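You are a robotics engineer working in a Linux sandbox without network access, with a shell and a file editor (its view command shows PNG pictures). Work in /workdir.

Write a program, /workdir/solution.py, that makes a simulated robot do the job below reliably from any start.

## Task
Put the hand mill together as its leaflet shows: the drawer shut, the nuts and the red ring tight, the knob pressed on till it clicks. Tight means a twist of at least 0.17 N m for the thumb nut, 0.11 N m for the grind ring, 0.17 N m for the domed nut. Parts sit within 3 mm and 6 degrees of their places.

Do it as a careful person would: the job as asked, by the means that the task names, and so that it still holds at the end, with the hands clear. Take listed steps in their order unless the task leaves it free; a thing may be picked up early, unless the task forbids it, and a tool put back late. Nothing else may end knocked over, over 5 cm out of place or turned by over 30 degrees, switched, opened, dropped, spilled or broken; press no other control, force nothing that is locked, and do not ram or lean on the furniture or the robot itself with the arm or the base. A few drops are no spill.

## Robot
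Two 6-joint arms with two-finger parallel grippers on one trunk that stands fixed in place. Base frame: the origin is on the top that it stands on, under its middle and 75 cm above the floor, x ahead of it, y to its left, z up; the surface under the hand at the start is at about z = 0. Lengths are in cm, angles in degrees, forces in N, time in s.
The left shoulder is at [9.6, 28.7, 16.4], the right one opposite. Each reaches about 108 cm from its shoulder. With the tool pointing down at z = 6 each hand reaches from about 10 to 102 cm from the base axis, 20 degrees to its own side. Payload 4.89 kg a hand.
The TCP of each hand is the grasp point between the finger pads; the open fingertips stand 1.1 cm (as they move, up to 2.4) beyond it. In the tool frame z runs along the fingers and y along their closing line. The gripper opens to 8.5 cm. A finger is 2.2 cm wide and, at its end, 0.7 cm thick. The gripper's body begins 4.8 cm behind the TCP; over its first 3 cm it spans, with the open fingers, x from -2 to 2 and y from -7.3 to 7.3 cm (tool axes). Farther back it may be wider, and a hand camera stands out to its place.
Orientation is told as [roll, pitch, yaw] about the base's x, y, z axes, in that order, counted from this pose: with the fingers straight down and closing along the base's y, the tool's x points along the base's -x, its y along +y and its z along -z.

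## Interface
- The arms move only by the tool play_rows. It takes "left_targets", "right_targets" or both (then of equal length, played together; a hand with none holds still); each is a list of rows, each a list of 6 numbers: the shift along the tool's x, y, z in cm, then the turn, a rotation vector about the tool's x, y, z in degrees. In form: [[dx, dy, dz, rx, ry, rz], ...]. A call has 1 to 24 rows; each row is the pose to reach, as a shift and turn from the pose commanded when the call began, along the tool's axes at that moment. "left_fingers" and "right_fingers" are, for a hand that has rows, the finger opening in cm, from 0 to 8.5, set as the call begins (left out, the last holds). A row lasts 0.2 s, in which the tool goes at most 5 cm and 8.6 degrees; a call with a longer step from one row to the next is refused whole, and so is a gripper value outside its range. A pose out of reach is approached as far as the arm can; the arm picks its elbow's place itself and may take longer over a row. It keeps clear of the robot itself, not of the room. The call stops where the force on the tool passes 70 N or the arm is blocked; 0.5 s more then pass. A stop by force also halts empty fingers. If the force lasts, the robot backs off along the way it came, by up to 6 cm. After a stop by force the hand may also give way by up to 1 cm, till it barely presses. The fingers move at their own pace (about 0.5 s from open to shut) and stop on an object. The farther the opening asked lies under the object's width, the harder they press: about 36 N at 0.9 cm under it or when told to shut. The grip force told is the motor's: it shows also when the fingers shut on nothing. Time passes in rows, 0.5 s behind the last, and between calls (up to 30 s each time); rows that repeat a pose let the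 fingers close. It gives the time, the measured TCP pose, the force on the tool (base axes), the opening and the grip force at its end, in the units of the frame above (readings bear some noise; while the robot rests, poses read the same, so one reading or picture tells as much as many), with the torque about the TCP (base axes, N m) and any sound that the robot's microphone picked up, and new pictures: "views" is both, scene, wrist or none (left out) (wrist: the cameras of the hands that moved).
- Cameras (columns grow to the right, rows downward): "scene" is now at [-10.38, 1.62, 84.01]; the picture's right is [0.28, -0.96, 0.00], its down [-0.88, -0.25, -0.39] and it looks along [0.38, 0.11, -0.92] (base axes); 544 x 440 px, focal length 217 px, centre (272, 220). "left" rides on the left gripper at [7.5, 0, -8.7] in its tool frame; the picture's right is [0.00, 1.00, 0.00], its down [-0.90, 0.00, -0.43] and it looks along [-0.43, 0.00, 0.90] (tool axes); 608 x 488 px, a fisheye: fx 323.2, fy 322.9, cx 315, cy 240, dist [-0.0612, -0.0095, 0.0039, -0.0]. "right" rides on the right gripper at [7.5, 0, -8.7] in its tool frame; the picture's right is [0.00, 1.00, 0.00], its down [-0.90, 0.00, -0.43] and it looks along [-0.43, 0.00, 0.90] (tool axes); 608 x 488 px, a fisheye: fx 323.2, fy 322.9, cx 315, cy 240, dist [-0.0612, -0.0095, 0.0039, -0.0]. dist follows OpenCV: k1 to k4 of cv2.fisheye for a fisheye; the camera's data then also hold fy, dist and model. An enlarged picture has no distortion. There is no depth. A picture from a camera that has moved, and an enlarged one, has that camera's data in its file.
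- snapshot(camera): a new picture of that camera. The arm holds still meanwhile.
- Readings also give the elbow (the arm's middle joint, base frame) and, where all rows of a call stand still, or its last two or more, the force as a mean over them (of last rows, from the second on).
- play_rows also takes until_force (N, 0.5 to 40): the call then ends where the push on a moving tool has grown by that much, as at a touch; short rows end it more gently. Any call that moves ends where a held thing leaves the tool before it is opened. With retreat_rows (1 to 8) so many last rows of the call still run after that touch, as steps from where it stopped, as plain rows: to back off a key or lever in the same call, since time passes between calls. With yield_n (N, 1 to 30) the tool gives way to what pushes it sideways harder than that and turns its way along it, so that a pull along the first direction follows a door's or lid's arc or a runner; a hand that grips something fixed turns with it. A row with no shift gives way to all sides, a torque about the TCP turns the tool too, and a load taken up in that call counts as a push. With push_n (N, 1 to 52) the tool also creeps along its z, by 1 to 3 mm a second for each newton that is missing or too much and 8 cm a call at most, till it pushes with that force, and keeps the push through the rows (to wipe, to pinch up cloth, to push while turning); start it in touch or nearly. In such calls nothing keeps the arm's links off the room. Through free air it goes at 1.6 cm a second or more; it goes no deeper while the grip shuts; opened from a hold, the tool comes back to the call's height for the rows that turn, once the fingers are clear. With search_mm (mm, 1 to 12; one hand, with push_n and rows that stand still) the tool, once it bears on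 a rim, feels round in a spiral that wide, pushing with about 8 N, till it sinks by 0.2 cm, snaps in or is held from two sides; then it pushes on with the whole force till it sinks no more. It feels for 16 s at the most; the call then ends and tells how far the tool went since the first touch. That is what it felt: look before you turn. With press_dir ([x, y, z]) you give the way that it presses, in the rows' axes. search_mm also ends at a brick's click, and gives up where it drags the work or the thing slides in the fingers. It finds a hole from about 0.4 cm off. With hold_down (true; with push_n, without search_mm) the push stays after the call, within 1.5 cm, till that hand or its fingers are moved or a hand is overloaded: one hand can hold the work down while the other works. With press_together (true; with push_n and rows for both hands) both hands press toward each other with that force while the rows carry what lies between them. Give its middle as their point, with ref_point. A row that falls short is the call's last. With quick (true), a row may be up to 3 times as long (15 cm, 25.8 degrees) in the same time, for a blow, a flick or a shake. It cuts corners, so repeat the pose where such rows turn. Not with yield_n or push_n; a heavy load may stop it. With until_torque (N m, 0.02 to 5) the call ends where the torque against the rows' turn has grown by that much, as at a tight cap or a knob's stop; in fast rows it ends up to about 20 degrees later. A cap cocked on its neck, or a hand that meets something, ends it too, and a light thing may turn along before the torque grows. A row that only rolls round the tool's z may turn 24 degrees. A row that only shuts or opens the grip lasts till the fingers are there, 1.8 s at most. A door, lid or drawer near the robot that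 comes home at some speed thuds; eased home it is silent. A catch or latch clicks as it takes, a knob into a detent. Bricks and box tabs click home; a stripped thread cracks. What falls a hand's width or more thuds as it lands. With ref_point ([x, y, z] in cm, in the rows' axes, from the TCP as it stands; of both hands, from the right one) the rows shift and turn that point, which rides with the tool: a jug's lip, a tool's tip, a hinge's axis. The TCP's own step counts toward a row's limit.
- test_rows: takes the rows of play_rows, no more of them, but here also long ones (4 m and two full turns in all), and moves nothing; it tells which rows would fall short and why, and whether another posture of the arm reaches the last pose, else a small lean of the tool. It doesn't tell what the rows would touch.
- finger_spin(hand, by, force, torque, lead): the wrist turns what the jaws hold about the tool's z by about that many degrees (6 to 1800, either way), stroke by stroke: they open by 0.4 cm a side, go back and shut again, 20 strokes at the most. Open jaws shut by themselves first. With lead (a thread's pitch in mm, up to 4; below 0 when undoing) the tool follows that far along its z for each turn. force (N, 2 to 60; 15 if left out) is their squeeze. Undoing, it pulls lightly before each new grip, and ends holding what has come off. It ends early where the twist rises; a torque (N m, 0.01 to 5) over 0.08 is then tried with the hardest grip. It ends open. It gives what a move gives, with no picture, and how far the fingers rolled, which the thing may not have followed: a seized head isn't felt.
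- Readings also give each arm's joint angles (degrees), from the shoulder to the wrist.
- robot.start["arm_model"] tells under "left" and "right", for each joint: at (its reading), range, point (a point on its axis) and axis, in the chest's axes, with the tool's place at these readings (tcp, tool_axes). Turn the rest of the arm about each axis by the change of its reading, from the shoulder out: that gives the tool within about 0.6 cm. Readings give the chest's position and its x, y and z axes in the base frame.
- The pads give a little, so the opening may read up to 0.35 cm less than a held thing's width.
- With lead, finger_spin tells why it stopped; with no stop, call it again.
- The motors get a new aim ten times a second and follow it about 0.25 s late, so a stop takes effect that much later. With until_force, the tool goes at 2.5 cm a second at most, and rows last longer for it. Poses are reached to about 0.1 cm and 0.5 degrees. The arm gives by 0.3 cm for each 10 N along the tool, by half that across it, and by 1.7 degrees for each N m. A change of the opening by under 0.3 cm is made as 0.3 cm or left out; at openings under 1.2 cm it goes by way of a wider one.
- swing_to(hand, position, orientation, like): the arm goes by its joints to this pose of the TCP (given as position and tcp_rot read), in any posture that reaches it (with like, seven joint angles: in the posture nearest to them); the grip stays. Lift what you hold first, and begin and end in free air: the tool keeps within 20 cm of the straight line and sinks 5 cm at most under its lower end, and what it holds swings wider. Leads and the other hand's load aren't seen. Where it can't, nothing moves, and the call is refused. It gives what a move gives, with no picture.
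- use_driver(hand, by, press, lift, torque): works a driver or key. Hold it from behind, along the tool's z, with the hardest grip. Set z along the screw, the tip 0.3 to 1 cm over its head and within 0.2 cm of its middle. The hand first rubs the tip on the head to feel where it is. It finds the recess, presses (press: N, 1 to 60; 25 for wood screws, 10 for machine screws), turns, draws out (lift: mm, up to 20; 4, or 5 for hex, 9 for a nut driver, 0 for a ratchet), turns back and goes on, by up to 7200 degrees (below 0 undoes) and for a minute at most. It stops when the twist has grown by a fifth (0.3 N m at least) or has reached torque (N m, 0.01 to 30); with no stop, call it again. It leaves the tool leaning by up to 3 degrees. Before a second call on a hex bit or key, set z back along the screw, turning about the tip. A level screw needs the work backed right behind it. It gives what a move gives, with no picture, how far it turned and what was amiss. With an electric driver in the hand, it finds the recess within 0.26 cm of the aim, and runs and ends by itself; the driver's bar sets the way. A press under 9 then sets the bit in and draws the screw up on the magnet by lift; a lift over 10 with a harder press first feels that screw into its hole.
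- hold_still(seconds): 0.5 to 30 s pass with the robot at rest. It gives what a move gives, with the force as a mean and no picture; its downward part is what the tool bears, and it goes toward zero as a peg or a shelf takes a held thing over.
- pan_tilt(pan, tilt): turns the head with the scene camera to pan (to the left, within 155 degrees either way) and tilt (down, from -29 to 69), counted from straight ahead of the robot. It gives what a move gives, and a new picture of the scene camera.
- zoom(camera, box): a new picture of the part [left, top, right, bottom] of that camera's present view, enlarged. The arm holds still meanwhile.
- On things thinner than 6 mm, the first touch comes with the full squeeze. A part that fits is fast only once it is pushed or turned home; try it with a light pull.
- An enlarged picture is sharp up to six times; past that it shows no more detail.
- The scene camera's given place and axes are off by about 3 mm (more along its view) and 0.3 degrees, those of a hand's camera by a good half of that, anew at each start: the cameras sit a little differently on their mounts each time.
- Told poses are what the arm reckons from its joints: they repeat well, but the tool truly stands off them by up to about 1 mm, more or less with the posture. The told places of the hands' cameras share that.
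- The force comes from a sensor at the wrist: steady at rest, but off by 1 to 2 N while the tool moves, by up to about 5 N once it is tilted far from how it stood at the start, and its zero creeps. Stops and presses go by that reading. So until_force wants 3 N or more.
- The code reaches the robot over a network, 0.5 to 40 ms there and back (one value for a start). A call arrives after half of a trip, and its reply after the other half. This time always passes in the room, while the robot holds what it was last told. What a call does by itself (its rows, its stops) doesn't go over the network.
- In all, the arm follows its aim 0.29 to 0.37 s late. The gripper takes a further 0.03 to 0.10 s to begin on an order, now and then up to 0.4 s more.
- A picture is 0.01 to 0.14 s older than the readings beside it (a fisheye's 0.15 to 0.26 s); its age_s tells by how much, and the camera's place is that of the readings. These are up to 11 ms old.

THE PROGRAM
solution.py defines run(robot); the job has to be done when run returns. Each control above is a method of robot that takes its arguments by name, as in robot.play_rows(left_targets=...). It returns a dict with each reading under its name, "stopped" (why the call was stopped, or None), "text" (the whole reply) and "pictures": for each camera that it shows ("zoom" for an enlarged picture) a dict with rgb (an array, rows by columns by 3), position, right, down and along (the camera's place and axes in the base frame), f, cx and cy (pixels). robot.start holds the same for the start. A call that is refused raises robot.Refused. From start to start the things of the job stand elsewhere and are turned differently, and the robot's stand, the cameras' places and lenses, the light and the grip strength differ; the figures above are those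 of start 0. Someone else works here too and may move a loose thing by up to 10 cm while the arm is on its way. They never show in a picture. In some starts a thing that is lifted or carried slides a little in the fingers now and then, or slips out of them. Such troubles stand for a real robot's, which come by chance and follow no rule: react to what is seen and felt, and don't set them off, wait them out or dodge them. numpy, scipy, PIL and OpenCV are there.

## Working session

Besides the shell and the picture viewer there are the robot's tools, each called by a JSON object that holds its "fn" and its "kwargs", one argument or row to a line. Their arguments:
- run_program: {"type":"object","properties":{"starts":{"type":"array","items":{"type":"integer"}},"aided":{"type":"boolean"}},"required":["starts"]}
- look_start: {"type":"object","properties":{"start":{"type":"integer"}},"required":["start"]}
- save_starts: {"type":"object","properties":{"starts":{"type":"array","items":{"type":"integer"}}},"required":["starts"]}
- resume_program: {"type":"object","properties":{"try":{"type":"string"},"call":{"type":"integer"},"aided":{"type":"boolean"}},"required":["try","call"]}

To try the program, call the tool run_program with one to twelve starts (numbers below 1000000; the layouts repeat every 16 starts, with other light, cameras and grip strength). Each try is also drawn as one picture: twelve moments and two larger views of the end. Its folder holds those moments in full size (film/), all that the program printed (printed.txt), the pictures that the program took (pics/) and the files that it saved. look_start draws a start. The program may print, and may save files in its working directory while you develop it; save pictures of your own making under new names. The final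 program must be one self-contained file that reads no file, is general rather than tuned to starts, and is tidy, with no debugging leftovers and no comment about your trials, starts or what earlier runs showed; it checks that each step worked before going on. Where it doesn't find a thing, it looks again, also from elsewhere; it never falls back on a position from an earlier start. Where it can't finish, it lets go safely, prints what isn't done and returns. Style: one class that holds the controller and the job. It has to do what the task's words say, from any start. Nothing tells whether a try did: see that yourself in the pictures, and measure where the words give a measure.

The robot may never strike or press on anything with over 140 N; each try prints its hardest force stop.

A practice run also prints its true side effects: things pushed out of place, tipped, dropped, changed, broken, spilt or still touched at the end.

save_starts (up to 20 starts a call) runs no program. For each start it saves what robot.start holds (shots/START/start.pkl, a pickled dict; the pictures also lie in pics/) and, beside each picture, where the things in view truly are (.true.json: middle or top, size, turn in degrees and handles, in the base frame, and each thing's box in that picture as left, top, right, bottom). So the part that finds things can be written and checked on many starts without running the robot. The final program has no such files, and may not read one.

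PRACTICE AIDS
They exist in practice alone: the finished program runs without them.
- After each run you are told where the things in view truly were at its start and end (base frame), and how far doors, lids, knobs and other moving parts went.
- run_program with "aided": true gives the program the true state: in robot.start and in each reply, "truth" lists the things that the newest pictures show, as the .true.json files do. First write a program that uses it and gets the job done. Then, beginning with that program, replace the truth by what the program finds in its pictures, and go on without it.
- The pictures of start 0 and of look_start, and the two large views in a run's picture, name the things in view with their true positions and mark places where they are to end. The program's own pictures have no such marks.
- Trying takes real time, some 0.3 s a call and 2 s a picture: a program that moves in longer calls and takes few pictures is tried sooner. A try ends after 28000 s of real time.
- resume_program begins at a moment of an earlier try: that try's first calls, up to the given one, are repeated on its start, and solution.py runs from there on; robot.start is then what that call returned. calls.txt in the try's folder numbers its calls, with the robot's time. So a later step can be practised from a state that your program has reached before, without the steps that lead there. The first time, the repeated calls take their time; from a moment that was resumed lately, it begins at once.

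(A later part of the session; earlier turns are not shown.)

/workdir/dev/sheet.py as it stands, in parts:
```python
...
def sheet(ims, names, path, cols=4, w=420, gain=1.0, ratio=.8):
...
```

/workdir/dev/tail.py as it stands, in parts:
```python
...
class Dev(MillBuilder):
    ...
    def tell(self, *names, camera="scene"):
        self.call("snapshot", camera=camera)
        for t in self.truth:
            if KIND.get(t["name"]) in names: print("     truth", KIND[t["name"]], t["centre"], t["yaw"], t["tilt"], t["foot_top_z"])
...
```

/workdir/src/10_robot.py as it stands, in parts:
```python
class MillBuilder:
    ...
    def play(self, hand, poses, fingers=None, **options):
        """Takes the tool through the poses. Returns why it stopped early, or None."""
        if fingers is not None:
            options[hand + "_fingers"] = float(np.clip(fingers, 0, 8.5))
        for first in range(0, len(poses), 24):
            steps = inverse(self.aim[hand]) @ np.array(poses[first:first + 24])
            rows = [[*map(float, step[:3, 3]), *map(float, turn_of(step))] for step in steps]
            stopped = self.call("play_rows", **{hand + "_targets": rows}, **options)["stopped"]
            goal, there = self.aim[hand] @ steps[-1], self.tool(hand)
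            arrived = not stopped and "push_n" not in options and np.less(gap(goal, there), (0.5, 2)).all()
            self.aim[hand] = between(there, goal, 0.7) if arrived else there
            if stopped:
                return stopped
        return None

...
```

```bash
cd /workdir; awk '{print $1,$2,$4}' runs/061_start2008/calls.txt | sed -n '100,420p' | paste -sd'|' | sed 's/play_rows/P/g; s/zoom/z/g; s/snapshot/s/g' | fold -w 200; cat dev/dbg.py | head -40
```

```text
100 249.3 z|101 256.1 P|102 259.4 P|103 259.4 z|104 263.6 P|105 263.7 z|106 271.9 P|107 277.3 P|108 279.5 P|109 279.5 z|110 286.6 P|111 286.6 z|112 292.8 P|113 292.9 z|114 298.5 P|115 298.5 z|116 302.
4 P|117 302.4 z|118 306.4 P|119 306.4 z|120 312.3 P|121 317.8 P|122 318.6 P|123 318.6 z|124 322.9 P|125 322.9 z|126 331.4 P|127 334.0 P|128 336.9 P|129 336.9 z|130 341.8 P|131 341.8 z|132 349.8 P|133 
349.9 z|134 356.0 P|135 359.4 P|136 359.4 z|137 365.9 P|138 365.9 z|139 371.5 P|140 374.3 P|141 374.3 z|142 381.5 P|143 382.7 P|144 388.3 P|145 389.7 P|146 389.7 z|147 392.4 P|148 392.4 z|149 395.9 P|
150 396.0 z|151 401.6 P|152 402.8 P|153 402.8 z|154 406.2 P|155 406.2 z|156 408.9 P|157 408.9 z|158 414.2 P|159 417.3 P|160 417.4 z|161 423.2 P|162 425.8 P|163 425.8 z|164 433.9 P|165 435.5 P|166 439.
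0 P|167 439.0 z|168 444.7 P|169 448.1 P|170 448.1 z|171 455.9 P|172 457.6 P|173 461.0 P|174 461.0 z|175 466.7 P|176 468.3 P|177 468.3 z|178 476.2 P|179 478.0 P|180 481.5 P|181 481.5 z|182 487.1 P|183 
489.7 P|184 489.7 z|185 514.2 P|186 517.9 P|187 517.9 z|188 519.2 P|189 521.6 P|190 523.0 P|191 524.8 P|192 524.8 z|193 528.1 P|194 530.7 P|195 531.7 hold_still|196 533.1 P|197 534.7 P|198 535.8 P|199
 535.8 z|200 540.4 P|201 540.4 z|202 541.6 P|203 544.0 P|204 545.5 P|205 547.5 P|206 547.5 z|207 553.3 P|208 554.1 P|209 554.1 z|210 555.6 P|211 555.6 z|212 556.7 P|213 562.1 P|214 562.1 z|215 563.6 P
|216 565.6 P|217 571.2 P|218 574.6 P|219 574.6 z|220 574.7 z|221 576.9 P|222 581.7 P|223 584.3 P|224 586.3 P|225 588.2 P|226 588.2 z|227 588.3 z|228 594.0 P|229 594.0 z|230 595.2 P|231 597.6 P|232 599
.0 P|233 601.5 P|234 601.5 z|235 606.4 P|236 606.4 z|237 606.5 z|238 609.4 P|239 610.8 P|240 612.4 P|241 613.4 hold_still|242 615.3 P|243 616.3 hold_still|244 617.7 P|245 618.9 P|246 621.5 P|247 623.1
 P|248 623.1 z|249 623.1 z|250 629.0 P|251 629.8 P|252 629.8 z|253 631.0 P|254 633.2 P|255 634.8 P|256 637.1 P|257 638.3 P|258 639.4 P|259 640.5 P|260 642.0 P|261 643.0 P|262 645.7 P|263 647.5 P|264 6
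47.5 z|265 653.2 P|266 656.0 P|267 656.0 z|268 661.7 P|269 663.5 P|270 669.0 P|271 671.0 P|272 671.0 z|273 677.4 P|274 679.4 P|275 682.9 P|276 682.9 z|277 687.1 P|278 687.1 z|279 692.3 P|280 692.3 z|2
81 696.7 P|282 696.7 z|283 701.4 P|284 701.4 z|285 706.0 P|286 706.1 z|287 710.9 P|288 710.9 z|289 714.9 P|290 714.9 z|291 722.6 P|292 724.6 P|293 724.6 z|294 727.5 P|295 727.5 z|296 731.4 P|297 731.4
 z|298 736.0 P|299 739.5 P|300 739.5 z|301 743.2 P|302 748.7 P|303 751.3 P|304 751.3 z|305 754.4 P|306 754.4 z|307 761.5 P|308 763.3 P|309 763.4 z|310 768.9 P|311 772.5 P|312 772.5 z|313 776.3 P|314 7
76.3 z|315 780.3 P|316 780.4 z|317 788.1 P|318 790.3 P|319 795.8 P|320 795.8 z|321 798.6 P|322 798.6 z|323 803.7 P|324 803.7 z|325 806.9 P|326 806.9 z|327 814.6 P|328 818.3 P|329 818.3 z|330 824.1 P|3
31 824.9 P|332 827.8 P|333 827.8 z|334 831.4 P|335 831.5 z|336 835.0 P|337 839.3 P|338 839.4 z|339 842.4 P|340 842.4 z|341 845.8 P|342 845.8 z|343 851.2 P|344 854.7 P|345 854.7 z|346 858.8 P|347 858.9
 z|348 864.1 P|349 864.2 z|350 867.1 P|351 867.1 z|352 872.6 P|353 875.9 P|354 875.9 z|355 880.0 P|356 880.0 z|357 887.7 P|358 889.7 P|359 893.0 P|360 893.0 z|361 898.9 P|362 901.9 P|363 901.9 z|364 9
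09.5 P|365 911.3 P|366 916.9 P|367 918.1 P|368 918.1 z|369 919.4 P|370 920.7 P|371 922.1 P|372 923.7 P|373 925.0 P|374 926.0 P|375 931.7 P|376 933.1 P|377 936.1 P|378 936.2 z|379 939.5 P|380 939.5 z|3
81 945.1 P|382 947.9 P|383 948.0 z|384 951.7 P|385 951.7 z|386 957.2 P|387 959.8 P|388 959.8 z|389 963.1 P|390 963.1 z|391 968.7 P|392 972.1 P|393 972.1 z|394 979.1 P|395 980.1 P|396 980.1 z|397 986.1
 P|398 986.1 z|399 990.7 P|400 990.7 z|401 993.6 P|402 993.6 z|403 997.8 P|404 997.8 z|405 1003.4 P|406 1005.6 P|407 1005.6 z|408 1011.1 P|409 1016.6 P|410 1017.8 P|411 1017.9 z|412 1019.1 P|413 1020.
5 P|414 1021.9 P|415 1023.5 P|416 1024.7 P|417 1025.7 P|418 1031.3 P|419 1032.7 P|420 1035.4 P
"""python dev/dbg.py run pattern... : contact sheet of the debug pictures"""
import sys,glob,cv2,os; sys.path.insert(0,'/workdir/dev')
from sheet import sheet
run=glob.glob('/workdir/runs/'+sys.argv[1]+'*')[0]
fs=sorted({f for p in sys.argv[2:] or [''] for f in glob.glob(f'{run}/dbg/*{p}*.jpg')})
n=len(fs); cols=min(n,3 if n<7 else 4 if n<13 else 6)
sheet([cv2.imread(f)[:,:,::-1] for f in fs],[os.path.basename(f)[:-4] for f in fs],'/workdir/pics/a.png',cols=cols,w=min(480,1500//cols),ratio=1); print(n)
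```

```bash
cd /workdir; cat > dev/pics.py <<'E'
"""python dev/pics.py run n n n : contact sheet of a run's own pictures"""
import sys,glob,cv2,os; sys.path.insert(0,'/workdir/dev')
from sheet import sheet
run=glob.glob('/workdir/runs/'+sys.argv[1]+'*')[0]
fs=[f for p in sys.argv[2:] for f in sorted(glob.glob(f'{run}/pics/{int(p):03d}_*.png'))]
n=len(fs); cols=min(n,3 if n<7 else 4 if n<13 else 6)
sheet([cv2.imread(f)[:,:,::-1] for f in fs],[os.path.basename(f)[:-4] for f in fs],'/workdir/pics/a.png',cols=cols,w=min(480,1500//cols),ratio=1); print(n)
E
python dev/pics.py 061_start2008 181 184 187 192 199 201 206 209 211 214 219 220 226 227 229 234 236 237 248 249 252 264 368 411
```

```text
6
```

View /workdir/pics/a.png

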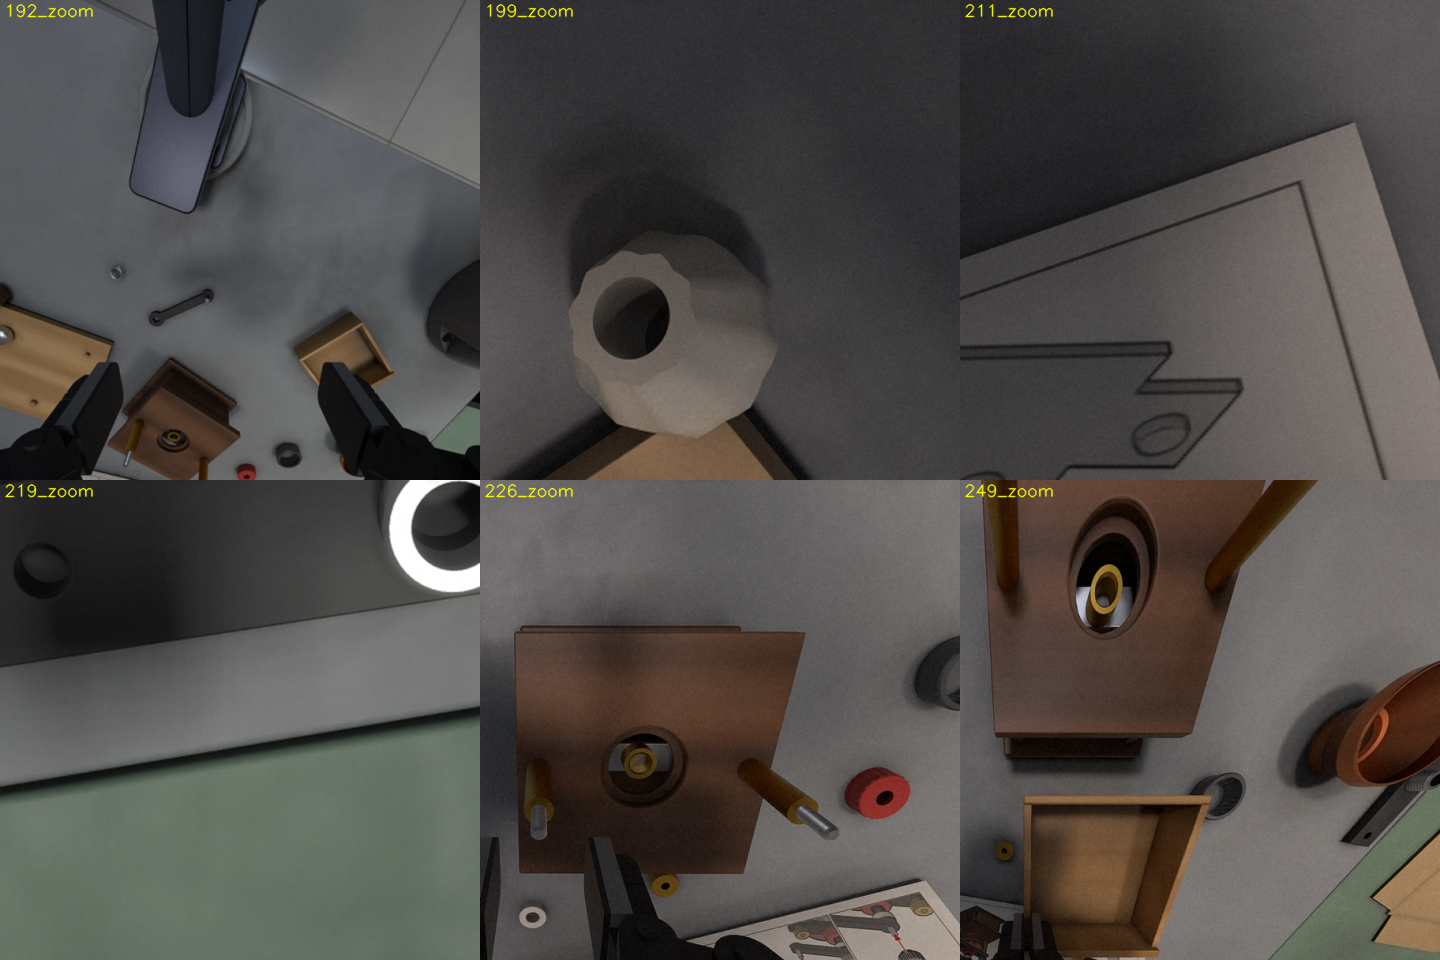

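```bash
cd /workdir; cat runs/061_start2008/pics/199_zoom.json | head -c 700; echo; python - <<'E'
import glob,json,os
fs=sorted(glob.glob('runs/061_start2008/pics/*.json'))
print(' '.join(os.path.basename(f)[:3] for f in fs))
E
```

```text
{"position": [50.65, -31.95, 22.08], "right": [-0.6431, -0.7659, 0.0016], "down": [-0.6909, 0.581, 0.4303], "along": [-0.3306, 0.2756, -0.9027], "f": 2116.5, "cx": 290.1, "cy": 507.6, "age_s": 0.196}
000 000 000 003 004 005 009 011 014 016 019 024 026 029 031 034 038 044 048 050 053 058 064 066 069 073 077 079 082 086 088 091 093 097 100 102 105 108 111 113 115 118 120 122 125 127 131 133 138 140 143 145 147 149 154 156 161 163 166 169 171 175 180 183 185 188 190 192 196 199 204 207 211 215 219 222 226 231 238 240 246 249 251 254 260 261 267 268 270 276 278 279 290 291 294 307 310 316 320 322 324 326 328 331 333 335 338 340 342 345 350 352 355 358 360 362 367 369 371 373 376 380 383 386 388 390 393 395 397 399 403 405 409 412 417 428 430 433 435 438 440 444 447 449 451 453 455 458 462 473 475 478 483 485 487 489 491 493 496 498 503 505 509 520 522 525 529 531 533 535 537 540 542 545 550 554 557 559 562 567 569 571 573 575 577 579 582 585 587 590 594 597 599 601 604 606 608 610 614 616 620 623 625 628 634 637 640 642 644 647 649 651 653 656 658 660 663 667 672 674 678 682 684 686 689 691 693 696 700 702 704 706 708 711 720 723 726 728 730 733 735 738 741 744 746 748 750 754
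```

```bash
cd /workdir; python dev/pics.py 061_start2008 276 278 279 290 291 294 307 310 316 320 322 324 403 405 409 412 417 428 430 458 462 473 475 509
```

```text
24
```

View /workdir/pics/a.png

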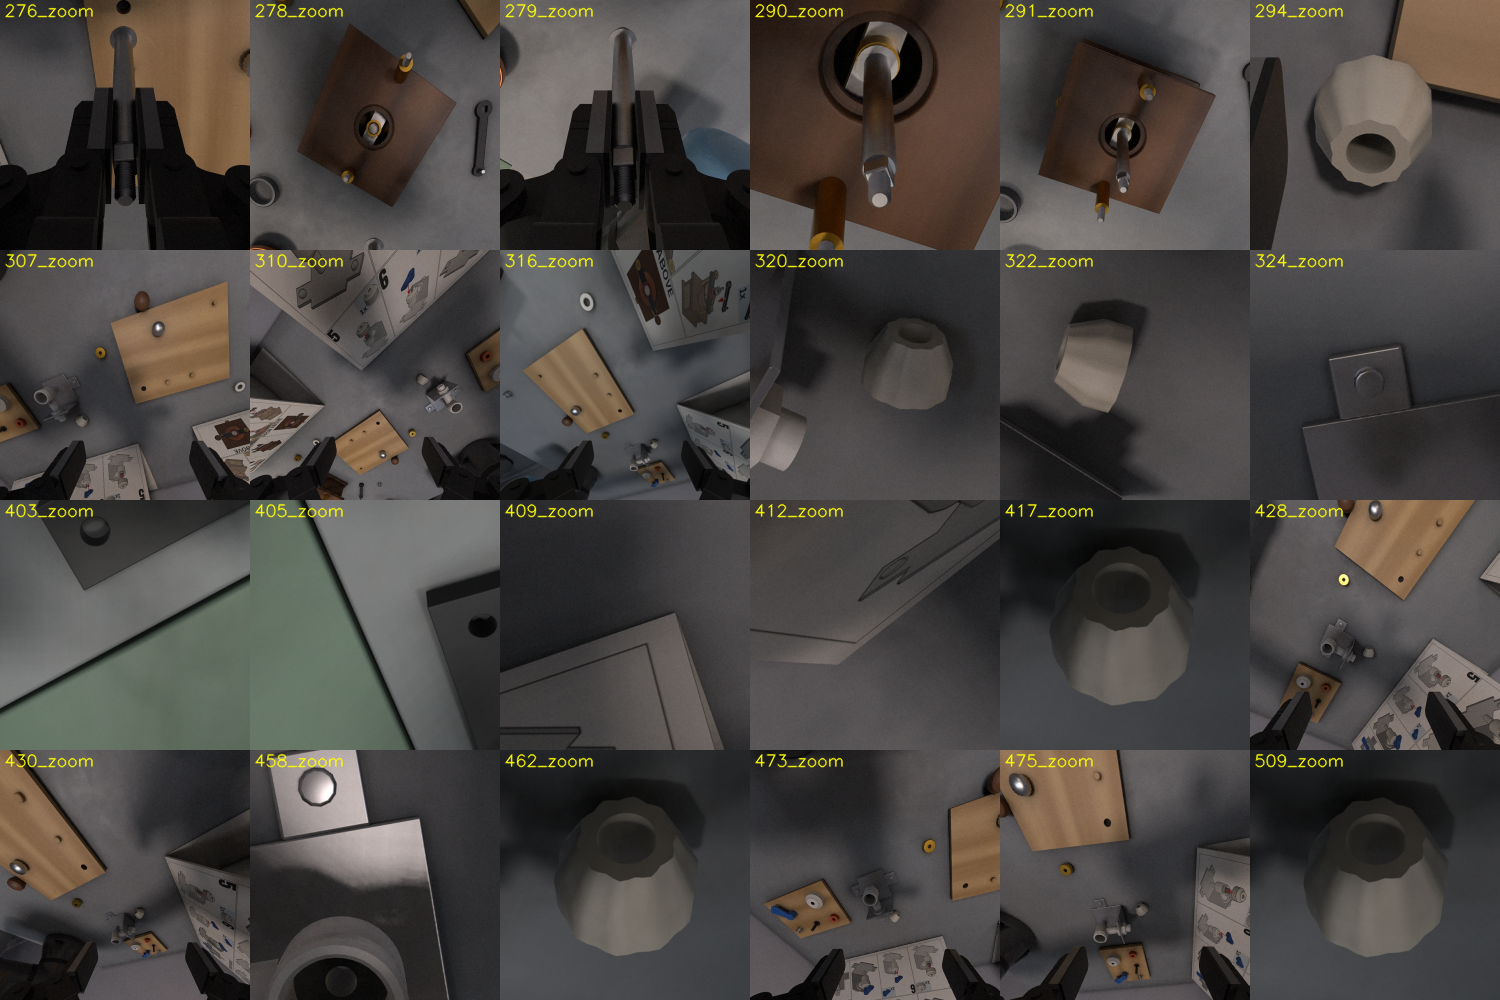

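```bash
cd /workdir; cat src/25_find.py src/30_survey.py
```

```text
    # ---------------------------------------------------------------- finding things
    def paint_maps(self, view):
        """How much the pixels of the halved picture look like each paint. Grey ones have to stand out as well."""
        if "paints" not in view.layers:
            image = cv2.resize(view.rgb, None, fx=0.5, fy=0.5, interpolation=cv2.INTER_AREA)
            logs = np.log((image + 2.0) / (view.grey + 2)).astype(np.float32)
            colours = np.dstack([-np.diff(logs), logs.mean(-1)])
            window = int(np.clip(2 * view.f[0] / view.pose[2, 3], 4, 90)) * 2 + 1
            change = logs - np.log((cv2.medianBlur(image, window) + 2.0) / (view.grey + 2))
            fine = cv2.GaussianBlur(np.log(view.rgb.mean(-1, dtype=np.float32) + 2), (0, 0), max(window / 70, 0.7))
            specks = cv2.morphologyEx(fine, cv2.MORPH_TOPHAT, np.ones((window // 6 * 2 + 1,) * 2))
            specks = cv2.GaussianBlur(np.clip(specks - 0.05, 0, 0.4), (0, 0), window / 14)[::2, ::2]
            marks = {"steel": ramp(specks, 0, 0.08), "ivory": ramp(specks, 0, 0.08),
                     "white": ramp(change[..., 2], 0.1, 0.4), "black": ramp(-change.mean(-1), 0.05, 0.25)}
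            maps = [np.exp(-0.5 * (((colours - row[:3]) / row[3:]) ** 2).sum(-1)) * marks.get(paint, 1)
                    for paint, row in PAINTS.items()]
            view.layers["paints"] = np.array([cv2.GaussianBlur(one, (0, 0), 0.8) for one in maps], np.float16)
        return view.layers["paints"]

    def open_map(self, view, name, top):
        """Which pixels of the halved picture show neither the robot nor a known thing, but for the top searched."""
        size = self.paint_maps(view).shape[:0:-1]
        pixels = np.stack(np.meshgrid(*(np.arange(3, 2 * length, 6) for length in size)), -1)
        points, eye = at_height(view, pixels, 0).reshape(-1, 3), view.pose[:3, 3]
        if "robot" not in view.layers:
            view.layers["robot"] = ~behind(view.balls, points, eye, 0.3) & (unit(points - eye) @ view.pose[:3, 2] > 0.6)
        if top == "case":
            points = at_height(view, pixels, DECK).reshape(-1, 3)
        screens = [(form, pose, 0.5) for form, pose, _ in [*self.screens(name, top), *view.held.values()]]
        shown = view.layers["robot"] & self.unscreened(eye, points, view.balls[:0], screens)
        return np.pad(cv2.resize(shown.reshape(pixels.shape[:2]).astype(np.uint8), size), 1)

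    def resemblance(self, probes, poses, views, masks, picks=slice(None)):
        """For each pose: how much better the colours suit the thing on it than round it."""
        points, normals, paints, on = (rows[picks] for rows in vars(probes).values())
        sums = np.zeros((2, len(poses), len(points)))
        for view, mask in zip(views, masks):
            toward = view.pose[:3, 3] - poses[:, :3, 3]
            near = np.flatnonzero(unit(toward) @ view.pose[:3, 2] < -0.4)
            turns, toward = poses[near, :3, :3], toward[near]
            pixels = project(view, points @ turns.transpose(0, 2, 1) + poses[near, None, :3, 3]) / 2
            u, v = np.clip(pixels + 1, 0, np.array(mask.shape[::-1]) - 1).astype(int).transpose(2, 0, 1)
            sharp = np.minimum(view.f[0] / np.linalg.norm(toward, axis=1, keepdims=True) / 8, 1)
            weights = mask[v, u] * ramp((unit(toward)[:, None] @ turns)[:, 0] @ normals.T, -0.1, 0.3) * sharp
            sums[0, near] += weights * np.pad(self.paint_maps(view), ((0, 0), (1, 1), (1, 1)))[paints, v, u]
            sums[1, near] += weights
        inside, outside = (sums[0][:, part].sum(1) / (sums[1][:, part].sum(1) + 0.2 * part.sum() + 1e-6)
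                           for part in (on, ~on))
        return inside - outside

    def support(self, points, top, margin=0.0):
        """The height of what these points lie over: the board or the case, grown by the margin, or else the table."""
        if top not in self.things:
            return np.zeros(np.shape(points)[:-1])
        local = carry(inverse(self.things[top].pose), points)
        return TOPS[top] * (np.abs(local[..., :2]) < SHAPES[top].corners.max(0)[:2] + margin).all(-1)

    def likelihood(self, places):
        """Places behind the leaflets' row or toward the neighbour's work count for less."""
        if "leaflet" not in self.things:
            return 1.0
        return 0.55 ** np.add(places[:, 0] > self.foot() + 1, places[:, 1] < self.right_edge, dtype=float)

    def guesses(self, name, views, places, top):
        """The poses on these places that suit the colours best, with their scores."""
        kind = kind_of(name)
        tilt, size = tilts_of(kind)[0], SHAPES[kind].size
        probes, masks = probes_of(kind, tilt), [self.open_map(view, name, top) for view in views]
        places = places + np.outer(self.support(places, top) * (size < 8), Z)
        places = places[self.unscreened(1000 * Z, places + 0.5 * Z, MAST[:1], self.screens(name))]
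        yaws = [0] if kind == "leaflet" or kind in BANDS and not any(tilt) else range(0, 360, 12)

        def lying(yaw):
            return resting(kind, tilt, yaw) + np.pad(places[:, :, None], ((0, 0), (0, 1), (3, 0)))
        radii = np.linalg.norm(carry(resting(kind, tilt), probes.points)[:, :2], axis=1)
        rough = self.resemblance(probes, lying(0), views, masks, np.argsort(radii + 99 * ~probes.on)[:8])
        places = places[np.argsort(-rough * self.likelihood(places))[:4000 // len(yaws) + 500]]
        poses = np.vstack([lying(yaw) for yaw in yaws])
        middles, found = np.tile(places, (len(yaws), 1)), []
        scores = self.resemblance(probes, poses, views, masks) * self.likelihood(middles)
        while len(found) < 8 and scores.max() > max([0.03, *(0.3 * score for score, _ in found)]):
            best = scores.argmax()
            found.append((scores[best], poses[best]))
            scores[np.linalg.norm(middles - middles[best], axis=1) < size + 0.5] = 0
        return found

    def agreement(self, form, pose, views, screens, blur, shifts=np.zeros((1, 3))):
        """For each shift of the pose: how much of the shape's outline runs along edges in the views."""
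        total = np.zeros(len(shifts))
        for view in views:
            points, steps = self.outline(form, pose, view, screens)
            if len(points) < 4:
                continue
            pixels = project(view, points)
            moves = (project(view, points + 0.01 * np.eye(3)[:, None]) - pixels) / 0.01
            scale = np.linalg.norm(moves) / (2 * len(points)) ** 0.5
            level = int(scale > 25)
            key = "edges", level, max(round(blur * scale / 2 ** level), 0.6)
            if key not in view.layers:
                image = self.layer(view, level)
                slope = cv2.Sobel(image, -1, 1, 0) + 1j * cv2.Sobel(image, -1, 0, 1)
                slope /= image.mean(-1, keepdims=True) + 0.3
                grain = (slope ** 2).sum(-1) / ((np.abs(slope) ** 2).sum(-1) + 0.2 ** 2)
                view.layers[key] = cv2.GaussianBlur(np.dstack([grain.real, grain.imag]), (0, 0), key[2])
            along = (project(view, points + steps) - pixels) @ [1, 1j] / scale
            across = -along ** 2 / (np.abs(along) + 1e-9)
            grain = sample(view.layers[key], (pixels + np.tensordot(shifts, moves, 1)) / 2 ** level)
            total += grain[..., 0] @ across.real + grain[..., 1] @ across.imag - 0.15 * np.abs(along).sum()
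        return total / len(views) / (2 * np.pi * form.size)

    def likeliest(self, form, poses, views, screens, blur, shifts=np.zeros((1, 3)), count=1):
        """Of these poses, each with any of the shifts, those whose outlines run best along the edges."""
        scores = np.array([self.agreement(form, pose, views, screens, blur, shifts) for pose in poses])
        return [shifted(poses[k], shifts[scores[k].argmax()]) for k in np.argsort(-scores.max(1))[:count]]

    def candidates(self, name, views, middles, span, top="board"):
        """Poses within the span of the middles where the thing may lie, the likeliest first."""
        kind, ranked = kind_of(name), []
        form, middles = SHAPES[kind], np.array(middles)
        places = grid_round((middles.min(0) + middles.max(0)) / 2, np.ptp(middles, axis=0) / 2 + span,
                            np.clip(form.size / 5, 0.4, 1))
        reaches = np.multiply((1, 0.6, 0.4, 0.3), np.interp(form.size, (2.5, 4.5, 11), (0.7, 1.3, 2)))
        for score, pose in self.guesses(name, views, places, top):
            give = (1, 1, 0.02, 0.1, 0.1, 0 if kind in BANDS and form.size < 5 else 8)
            pose, share = self.fit(form, pose, views, give, reaches, self.screens(name), about=form.middle)
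            ranked.append((share * score ** 0.5, pose))
        self.say("candidates", name, *[f"{show(pose)} {rank:.2f}" for rank, pose in sorted(ranked, key=lambda one: -one[0])[:4]])
        return [pose for _, pose in sorted(ranked, key=lambda one: -one[0])]

    def postures(self, kind, guess, top):
        """The ways in which a thing may lie at the guess, in groups of one tilt, and whether that tilt is loose."""
        place = carry(guess, SHAPES[kind].middle)
        if kind == "spindle" and tilt_of(guess) < 10:
            yield [guess], False
            return
        heights = {float(self.support(place, top, margin)) for margin in (-1.5, 1.0)}
        for tilt, height in itertools.product(tilts_of(kind), heights):
            loose = any(tilt) if kind == "crank" else kind != "spindle" and np.linalg.norm(tilt) % 180 > 1
            groups = ([range(0, 360, 12 if loose else 360)] if kind in BANDS and kind != "spindle" else
                      yaw_of(guess) + np.add.outer(np.arange(0, 360, 90), (-5, -2, 0, 2, 5)))
            for yaws in groups:
                yield [resting(kind, tilt, yaw, (*place[:2], height)) for yaw in yaws], loose

    def tumbled(self, name, views, middle, span, *hints):
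        """Poses of any tilt in which a part may lean on others, within the span of the middle, with their scores.
        They are drawn at random, bred by their colours, and then fitted to the edges."""
        form, probes, screens = SHAPES[kind_of(name)], probes_of(kind_of(name)), self.screens(name)
        masks = [self.open_map(view, name, "case") for view in views]
        centre = np.average(form.skin[:, :3], 0, form.skin[:, 6])

        def scored(places, turns):
            poses = np.tile(np.eye(4), (len(places), 1, 1))
            poses[:, :3, :3], poses[:, :3, 3] = turns.as_matrix(), places - turns.apply(centre)
            lowest = (poses[:, 2, :3] @ load_balls(kind_of(name))[:, :3].T).min(1) + poses[:, 2, 3]
            astray = np.abs(lowest - np.clip(lowest, 0, 2 + 1.5 * self.support(places, "case", form.size)))
            return poses, self.resemblance(probes, poses, views, masks) - astray / 10
        places, turns = middle + self.random.uniform(-1, 1, (20000, 3)) * span, Rotation.random(20000, self.random)
        best = np.argsort(-scored(places, turns)[1])
        best = best[np.sort(np.unique((places[best] / np.max(span) * 5).round(), axis=0, return_index=True)[1])[:100]]
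        for scatter in np.geomspace(1, 0.15, 9):
            parents = np.repeat(best, 24)
            steps = self.random.normal(0, scatter, (len(parents), 6)) * (np.arange(len(parents)) % 24 > 0)[:, None]
            places = places[parents] + 1.3 * steps[:, :3]
            turns = Rotation.from_rotvec(0.5 * steps[:, 3:]) * turns[parents]
            poses, scores = scored(places, turns)
            best = scores.reshape(-1, 24).argmax(1) + np.arange(0, len(parents), 24)
        starts, found = [*hints, *poses[best[np.argsort(-scores[best])[:70]]]], []
        reaches = np.geomspace(min(form.size / 6, 1.2), 0.07, 6)
        for stage in range(5):
            for pose in starts:
                pose, share = self.fit(form, pose, views, (1, 1, 1, 15, 15, 15), reaches, screens, about=centre)
                if carry(pose, form.corners)[:, 2].min() > -0.4:
                    found.append((self.agreement(form, pose, views, screens, 0)[0] * share / 0.55, pose))
            found.sort(key=lambda one: -one[0])
            if stage % 2:
                changes = [frame(centre, turn) for turn in Rotation.create_group("O").as_matrix()]
            else:
                changes = [frame(centre + 0.6 * reaches[0] * step[:3], 12 * step[3:])
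                           for step in self.random.normal(size=(20, 6))]
            starts = [pose @ change @ frame(-centre) for _, pose in found[:2] for change in changes]
        return found[:10]

    def propped(self, name, pose):
        """Whether a round part lies on a side that it can rest on, or has a known thing to lean on."""
        kind = kind_of(name)
        return (any(abs(tilt_of(pose) - side) < 8 for side in sides_of(kind))
                or self.obstacles([name]).query(carry(pose, SHAPES[kind].cloud))[0].min() < 0.45)

    def lacks_bore(self, pose, view):
        """Whether the view is bright where it should look into the dark bore in a part's underside."""
        slant = angle(-pose[:3, 2], view.pose[:3, 3] - pose[:3, 3])
        return 20 < slant < 60 and sample(self.layer(view, 0), project(view, pose[None, None, :3, 3])).mean() > 0.6

    def recognise(self, name, views, guess):
        """How the thing near the guess lies, from close views: its pose, how well edges and colours bear
        that out, and its lead over any other way to lie."""
        kind, screens, found = kind_of(name), self.screens(name), []
        form, top = SHAPES[kind], "case" if guess[2, 3] > DECK / 2 else "board"
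        for poses, loose in self.postures(kind, guess, top):
            shifts = np.vstack([grid_round((0, 0), 1.2 + form.size / 9, 0.1) + up * Z for up in (0, 0.2)[:1 + loose]])
            spin = 0 if kind in BANDS and not loose else 5
            give = (0.3, 0.3, 0.3, 10, 10, spin) if loose else (0.3, 0.3, 0.02, 0.1, 0.1, spin)
            for pose in self.likeliest(form, poses, views, screens, 0.04, shifts, 3 if len(poses) > 5 else 1):
                pose, _ = self.fit(form, pose, views, give, (0.15, 0.1, 0.1, 0.07, 0.06), screens, about=form.middle)
                score = self.agreement(form, pose, views, screens, 0)[0] * (0.88 if loose or tilt_of(pose) > 5 else 1)
                if loose and kind in BANDS and not self.propped(name, pose):
                    score *= 0.75
                if kind in ("dome", "knob") and any(self.lacks_bore(pose, view) for view in views):
                    score *= 0.6
                if not (loose and kind in BANDS and abs(wrap(tilt_of(pose), 180)) < 12):
                    found.append((score, tidied(kind, pose)))
        if self.failures and form.size > 3 and max(score for score, _ in found) < 0.8 * CLARITY[name]:
            found += [(score, tidied(kind, pose))
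                      for score, pose in self.tumbled(name, views, carry(guess, form.middle), form.size / 2, guess)]
        score, pose = max(found, key=lambda one: one[0])
        axis = 0 if kind in ("drawer", "crank") else 2
        rivals = [other for other, rival in found if angle(rival[:3, axis], pose[:3, axis]) > 20]
        probes = probes_of(kind, max(tilts_of(kind), key=lambda tilt: frame(turn=tilt)[2, :3] @ pose[2, :3]))
        colour = self.resemblance(probes, pose[None], views, [self.open_map(view, name, top) for view in views])[0]
        if kind == "spindle" and tilt_of(pose) < 10:
            colour = 0.4
        return Record(pose=pose, credit=score / CLARITY[name] * max(colour, 0) ** 0.25,
                      score=score / CLARITY[name], colour=colour,  # dev
                      lead=1 - max(rivals, default=0) / max(score, 0.01))

    # ---------------------------------------------------------------- the survey of the table
    def foot(self):
        """The x at which the leaflet stands on the table."""
        leaflet = self.things["leaflet"]
        return carry(leaflet.pose, leaflet.form.corners)[:, 0].min()

    def fence(self):
        """Walls to keep off: the room's, the row in which the leaflets stand, and a lid over the neighbour's work.
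        The last two give way where a part has been seen."""
        foot = self.foot()
        places = np.vstack([carry(thing.pose, thing.form.corners)
                            for name, thing in self.things.items() if name != "leaflet"])
        self.right_edge = min(self.right_edge, self.things["board"].pose[1, 3] - 17, places[:, 1].min() - 5)
        ys = np.arange(-70.0, 110)
        ys = ys[(np.abs(ys - self.things["leaflet"].pose[1, 3]) > 21)
                & (np.abs(ys - places[places[:, 0] > foot - 0.5 - self.failures, 1:2]) > 10).all(0)]
        self.walls = np.array([(foot + 0.55 * z, y, z) for y in ys for z in range(28)]
                              + [(foot + 20, y, z) for y in range(-60, 100, 3) for z in range(0, 90, 3)]
                              + [(x, -54, z) for x in range(-20, 80, 3) for z in range(0, 90, 3)]
                              + [(foot - back, self.right_edge - y, 12.5) for back in range(5, 36) for y in range(14)])
        self.walls = self.walls[np.linalg.norm(self.walls - SHOULDER, axis=1) > 24]

    def overview(self, pan, tilt):
        """Whole pictures of the head and of both parked hands."""
        for hand in HANDS:
            self.park(hand)
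        self.lens["scene"] = self.view_of("scene", self.call("pan_tilt", pan=pan, tilt=tilt)["pictures"]["scene"])
        return [self.lens["scene"], *(self.picture(hand) for hand in HANDS)]

    def find_workplace(self):
        """Finds the case, the board and the leaflet, and checks both hands' cameras on the case."""
        areas = {"case": ((32, 15), (34, 45)), "board": ((32, 0), (34, 45)), "leaflet": ((62, 15), (18, 30))}
        views = []
        for pan, tilt in ((15, 66), (40, 55), (-10, 55)):
            views += self.overview(pan, tilt)
            self.things = {}
            for name, (middle, span) in areas.items():
                if poses := self.candidates(name, views, [middle], span):
                    self.things[name] = new_thing(name, poses[0])
                    self.trace("wide", self.things[name], views, poses[0], 0)
            if set(areas) <= set(self.things):
                self.fence()
                for hand in HANDS:
                    self.calibrate(hand)
                pose = self.things["case"].pose
                self.move_case(max(pose, pose @ frame(turn=180 * Z), key=self.openness))
                return
        raise RuntimeError(f"not found: {', '.join(set(areas) - set(self.things))}")

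    def inspect(self, name, guess):
        """Looks at the guess closely from two sides, and from more while it is in doubt how the thing lies."""
        form, views, found = SHAPES[kind_of(name)], [], None
        while len(views) < 4 and (len(views) < 2 or found.credit > 0.36 and (found.lead < 0.16 or found.credit < 0.48)):
            hands = [views[0].camera] if views else HANDS
            view = self.look(carry(guess, form.corners), 21 + form.size, [name], views, hands)
            if view is None:
                break
            views.append(view)
            if len(views) > 1:
                found = self.recognise(name, views, guess)
                self.judge(name, views, guess, found)
        return found

    def find(self, name, guesses):
        """Inspects the guesses till one of them clearly is the thing, or takes the best that is good enough."""
        best = None
        for guess in guesses[:4]:
            found = self.inspect(name, guess)
            if found and found.credit > (best.credit if best else 0.42):
                best = found
                if best.credit > 0.5:
                    break
        if best:
            self.things[name] = new_thing(name, best.pose)
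            self.fence()

    def spindle_stand(self, views):
        """Where the spindle stands in the board. That also tells which way the board lies."""
        board = self.things["board"]
        give, reaches = (1, 1, 0.02, 0.05, 0.05, 3), (1.2, 0.8, 0.5, 0.3, 0.2)
        pose, _ = self.fit(board.form, board.pose, views, give, reaches, self.screens("board"))
        poses = [flat(pose), flat(pose) @ frame(turn=180 * Z)]
        scores = [self.agreement(SHAPES["spindle"], pose @ SPINDLE_STAND, views, self.screens("spindle"), 0.1,
                                 grid_round((0, 0), 0.5, 0.1)).max() for pose in poses]
        self.say("stands", show(pose), np.array(scores))
        board.pose = poses[np.argmax(scores)]
        return board.pose @ SPINDLE_STAND

    def search_table(self):
        """Searches the whole workplace for all parts that are not known, if need be from two sides."""
        corner, span = np.array([self.foot(), self.things["board"].pose[1, 3]]), (14.5, 16)
        middles = corner + [(-37.5, -9), (-8.5, -9), (-8.5, 22.5), (-8.5, 54), (-37.5, 54), (-37.5, 22.5)]
        others = [[self.lens["scene"]] for _ in middles]
        for _ in range(2):
            if set(CLARITY) <= set(self.things):
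                return
            views = []
            for middle, earlier in zip(middles, others):
                if view := self.look(grid_round(middle, span, 4.8) + Z, 36, others=earlier):
                    views.append(view)
                    earlier[:] = [view]
            self.keep("tiles", views)
            if "spindle" not in self.things:
                self.find("spindle", [self.spindle_stand(views)])
            for name in CLARITY:
                if name not in self.things:
                    self.find(name, self.candidates(name, views, middles, np.add(span, 4)))

    def forget(self, thing):
        """Notes that a thing is no longer sure to be where it was."""
        self.last_seen[thing.name] = thing.pose[:2, 3]
        if thing.name != "case":
            del self.things[thing.name]

    def look_round(self, points, near, without=()):
        """Pictures of the points from three sides."""
        views = []
        for _ in range(3):
            views += filter(None, [self.look(points, near, without, views)])
        return views

    def search_seat(self, name, place):
        """Looks whether the part is in its stand still, or has fallen into its place on the mill."""
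        stand = self.things["board"].pose @ SPINDLE_STAND
        if name == "spindle" and np.linalg.norm(stand[:2, 3] - place) < 2:
            self.find(name, [stand])
        if name in PLACES and np.linalg.norm((self.things["case"].pose @ self.seats(name)[0])[:2, 3] - place) < 4:
            self.sits(name, 0.52)

    def search_round(self, name, place):
        """Searches round the place, where a large part may also have come to lean on others."""
        views = self.look_round(grid_round(place, 14.5, 4.8) + Z, 36)
        self.keep("round " + name, views, name=name, middle=place, truth=getattr(self, "truth", None))
        guesses = self.candidates(name, views, [place], 18.5)
        if SHAPES[kind_of(name)].size > 3:
            for score, pose in self.tumbled(name, views, (*place, 7), (14, 14, 7))[:1]:
                self.say("tumbled", name, show(pose), score / CLARITY[name], self.nearest_truth(kind_of(name), pose))
                guesses.insert(0 if score > 0.45 * CLARITY[name] else 2, pose)
        self.find(name, guesses)

    def search_deck(self, name, place):
        """Looks whether the part has fallen onto the case, if that is near the place."""
        case = self.things["case"].pose
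        if np.linalg.norm(case[:2, 3] - place) < 25:
            views = self.look_round(carry(case, grid_round((0, 0), 6.5, 3.2) + DECK * Z), 25, ["case"])
            self.find(name, self.candidates(name, views, [case[:2, 3]], 8, "case"))

    def located(self, name):
        """The part; if it is not known, it is searched for, first where it was last seen."""
        for search in (self.search_seat, self.search_round, self.search_deck):
            if name not in self.things and name in self.last_seen:
                search(name, self.last_seen[name])
        if name not in self.things:
            self.search_table()
        if name not in self.things:
            raise RuntimeError(f"the {name} is nowhere to be seen")
        return self.things[name]
```

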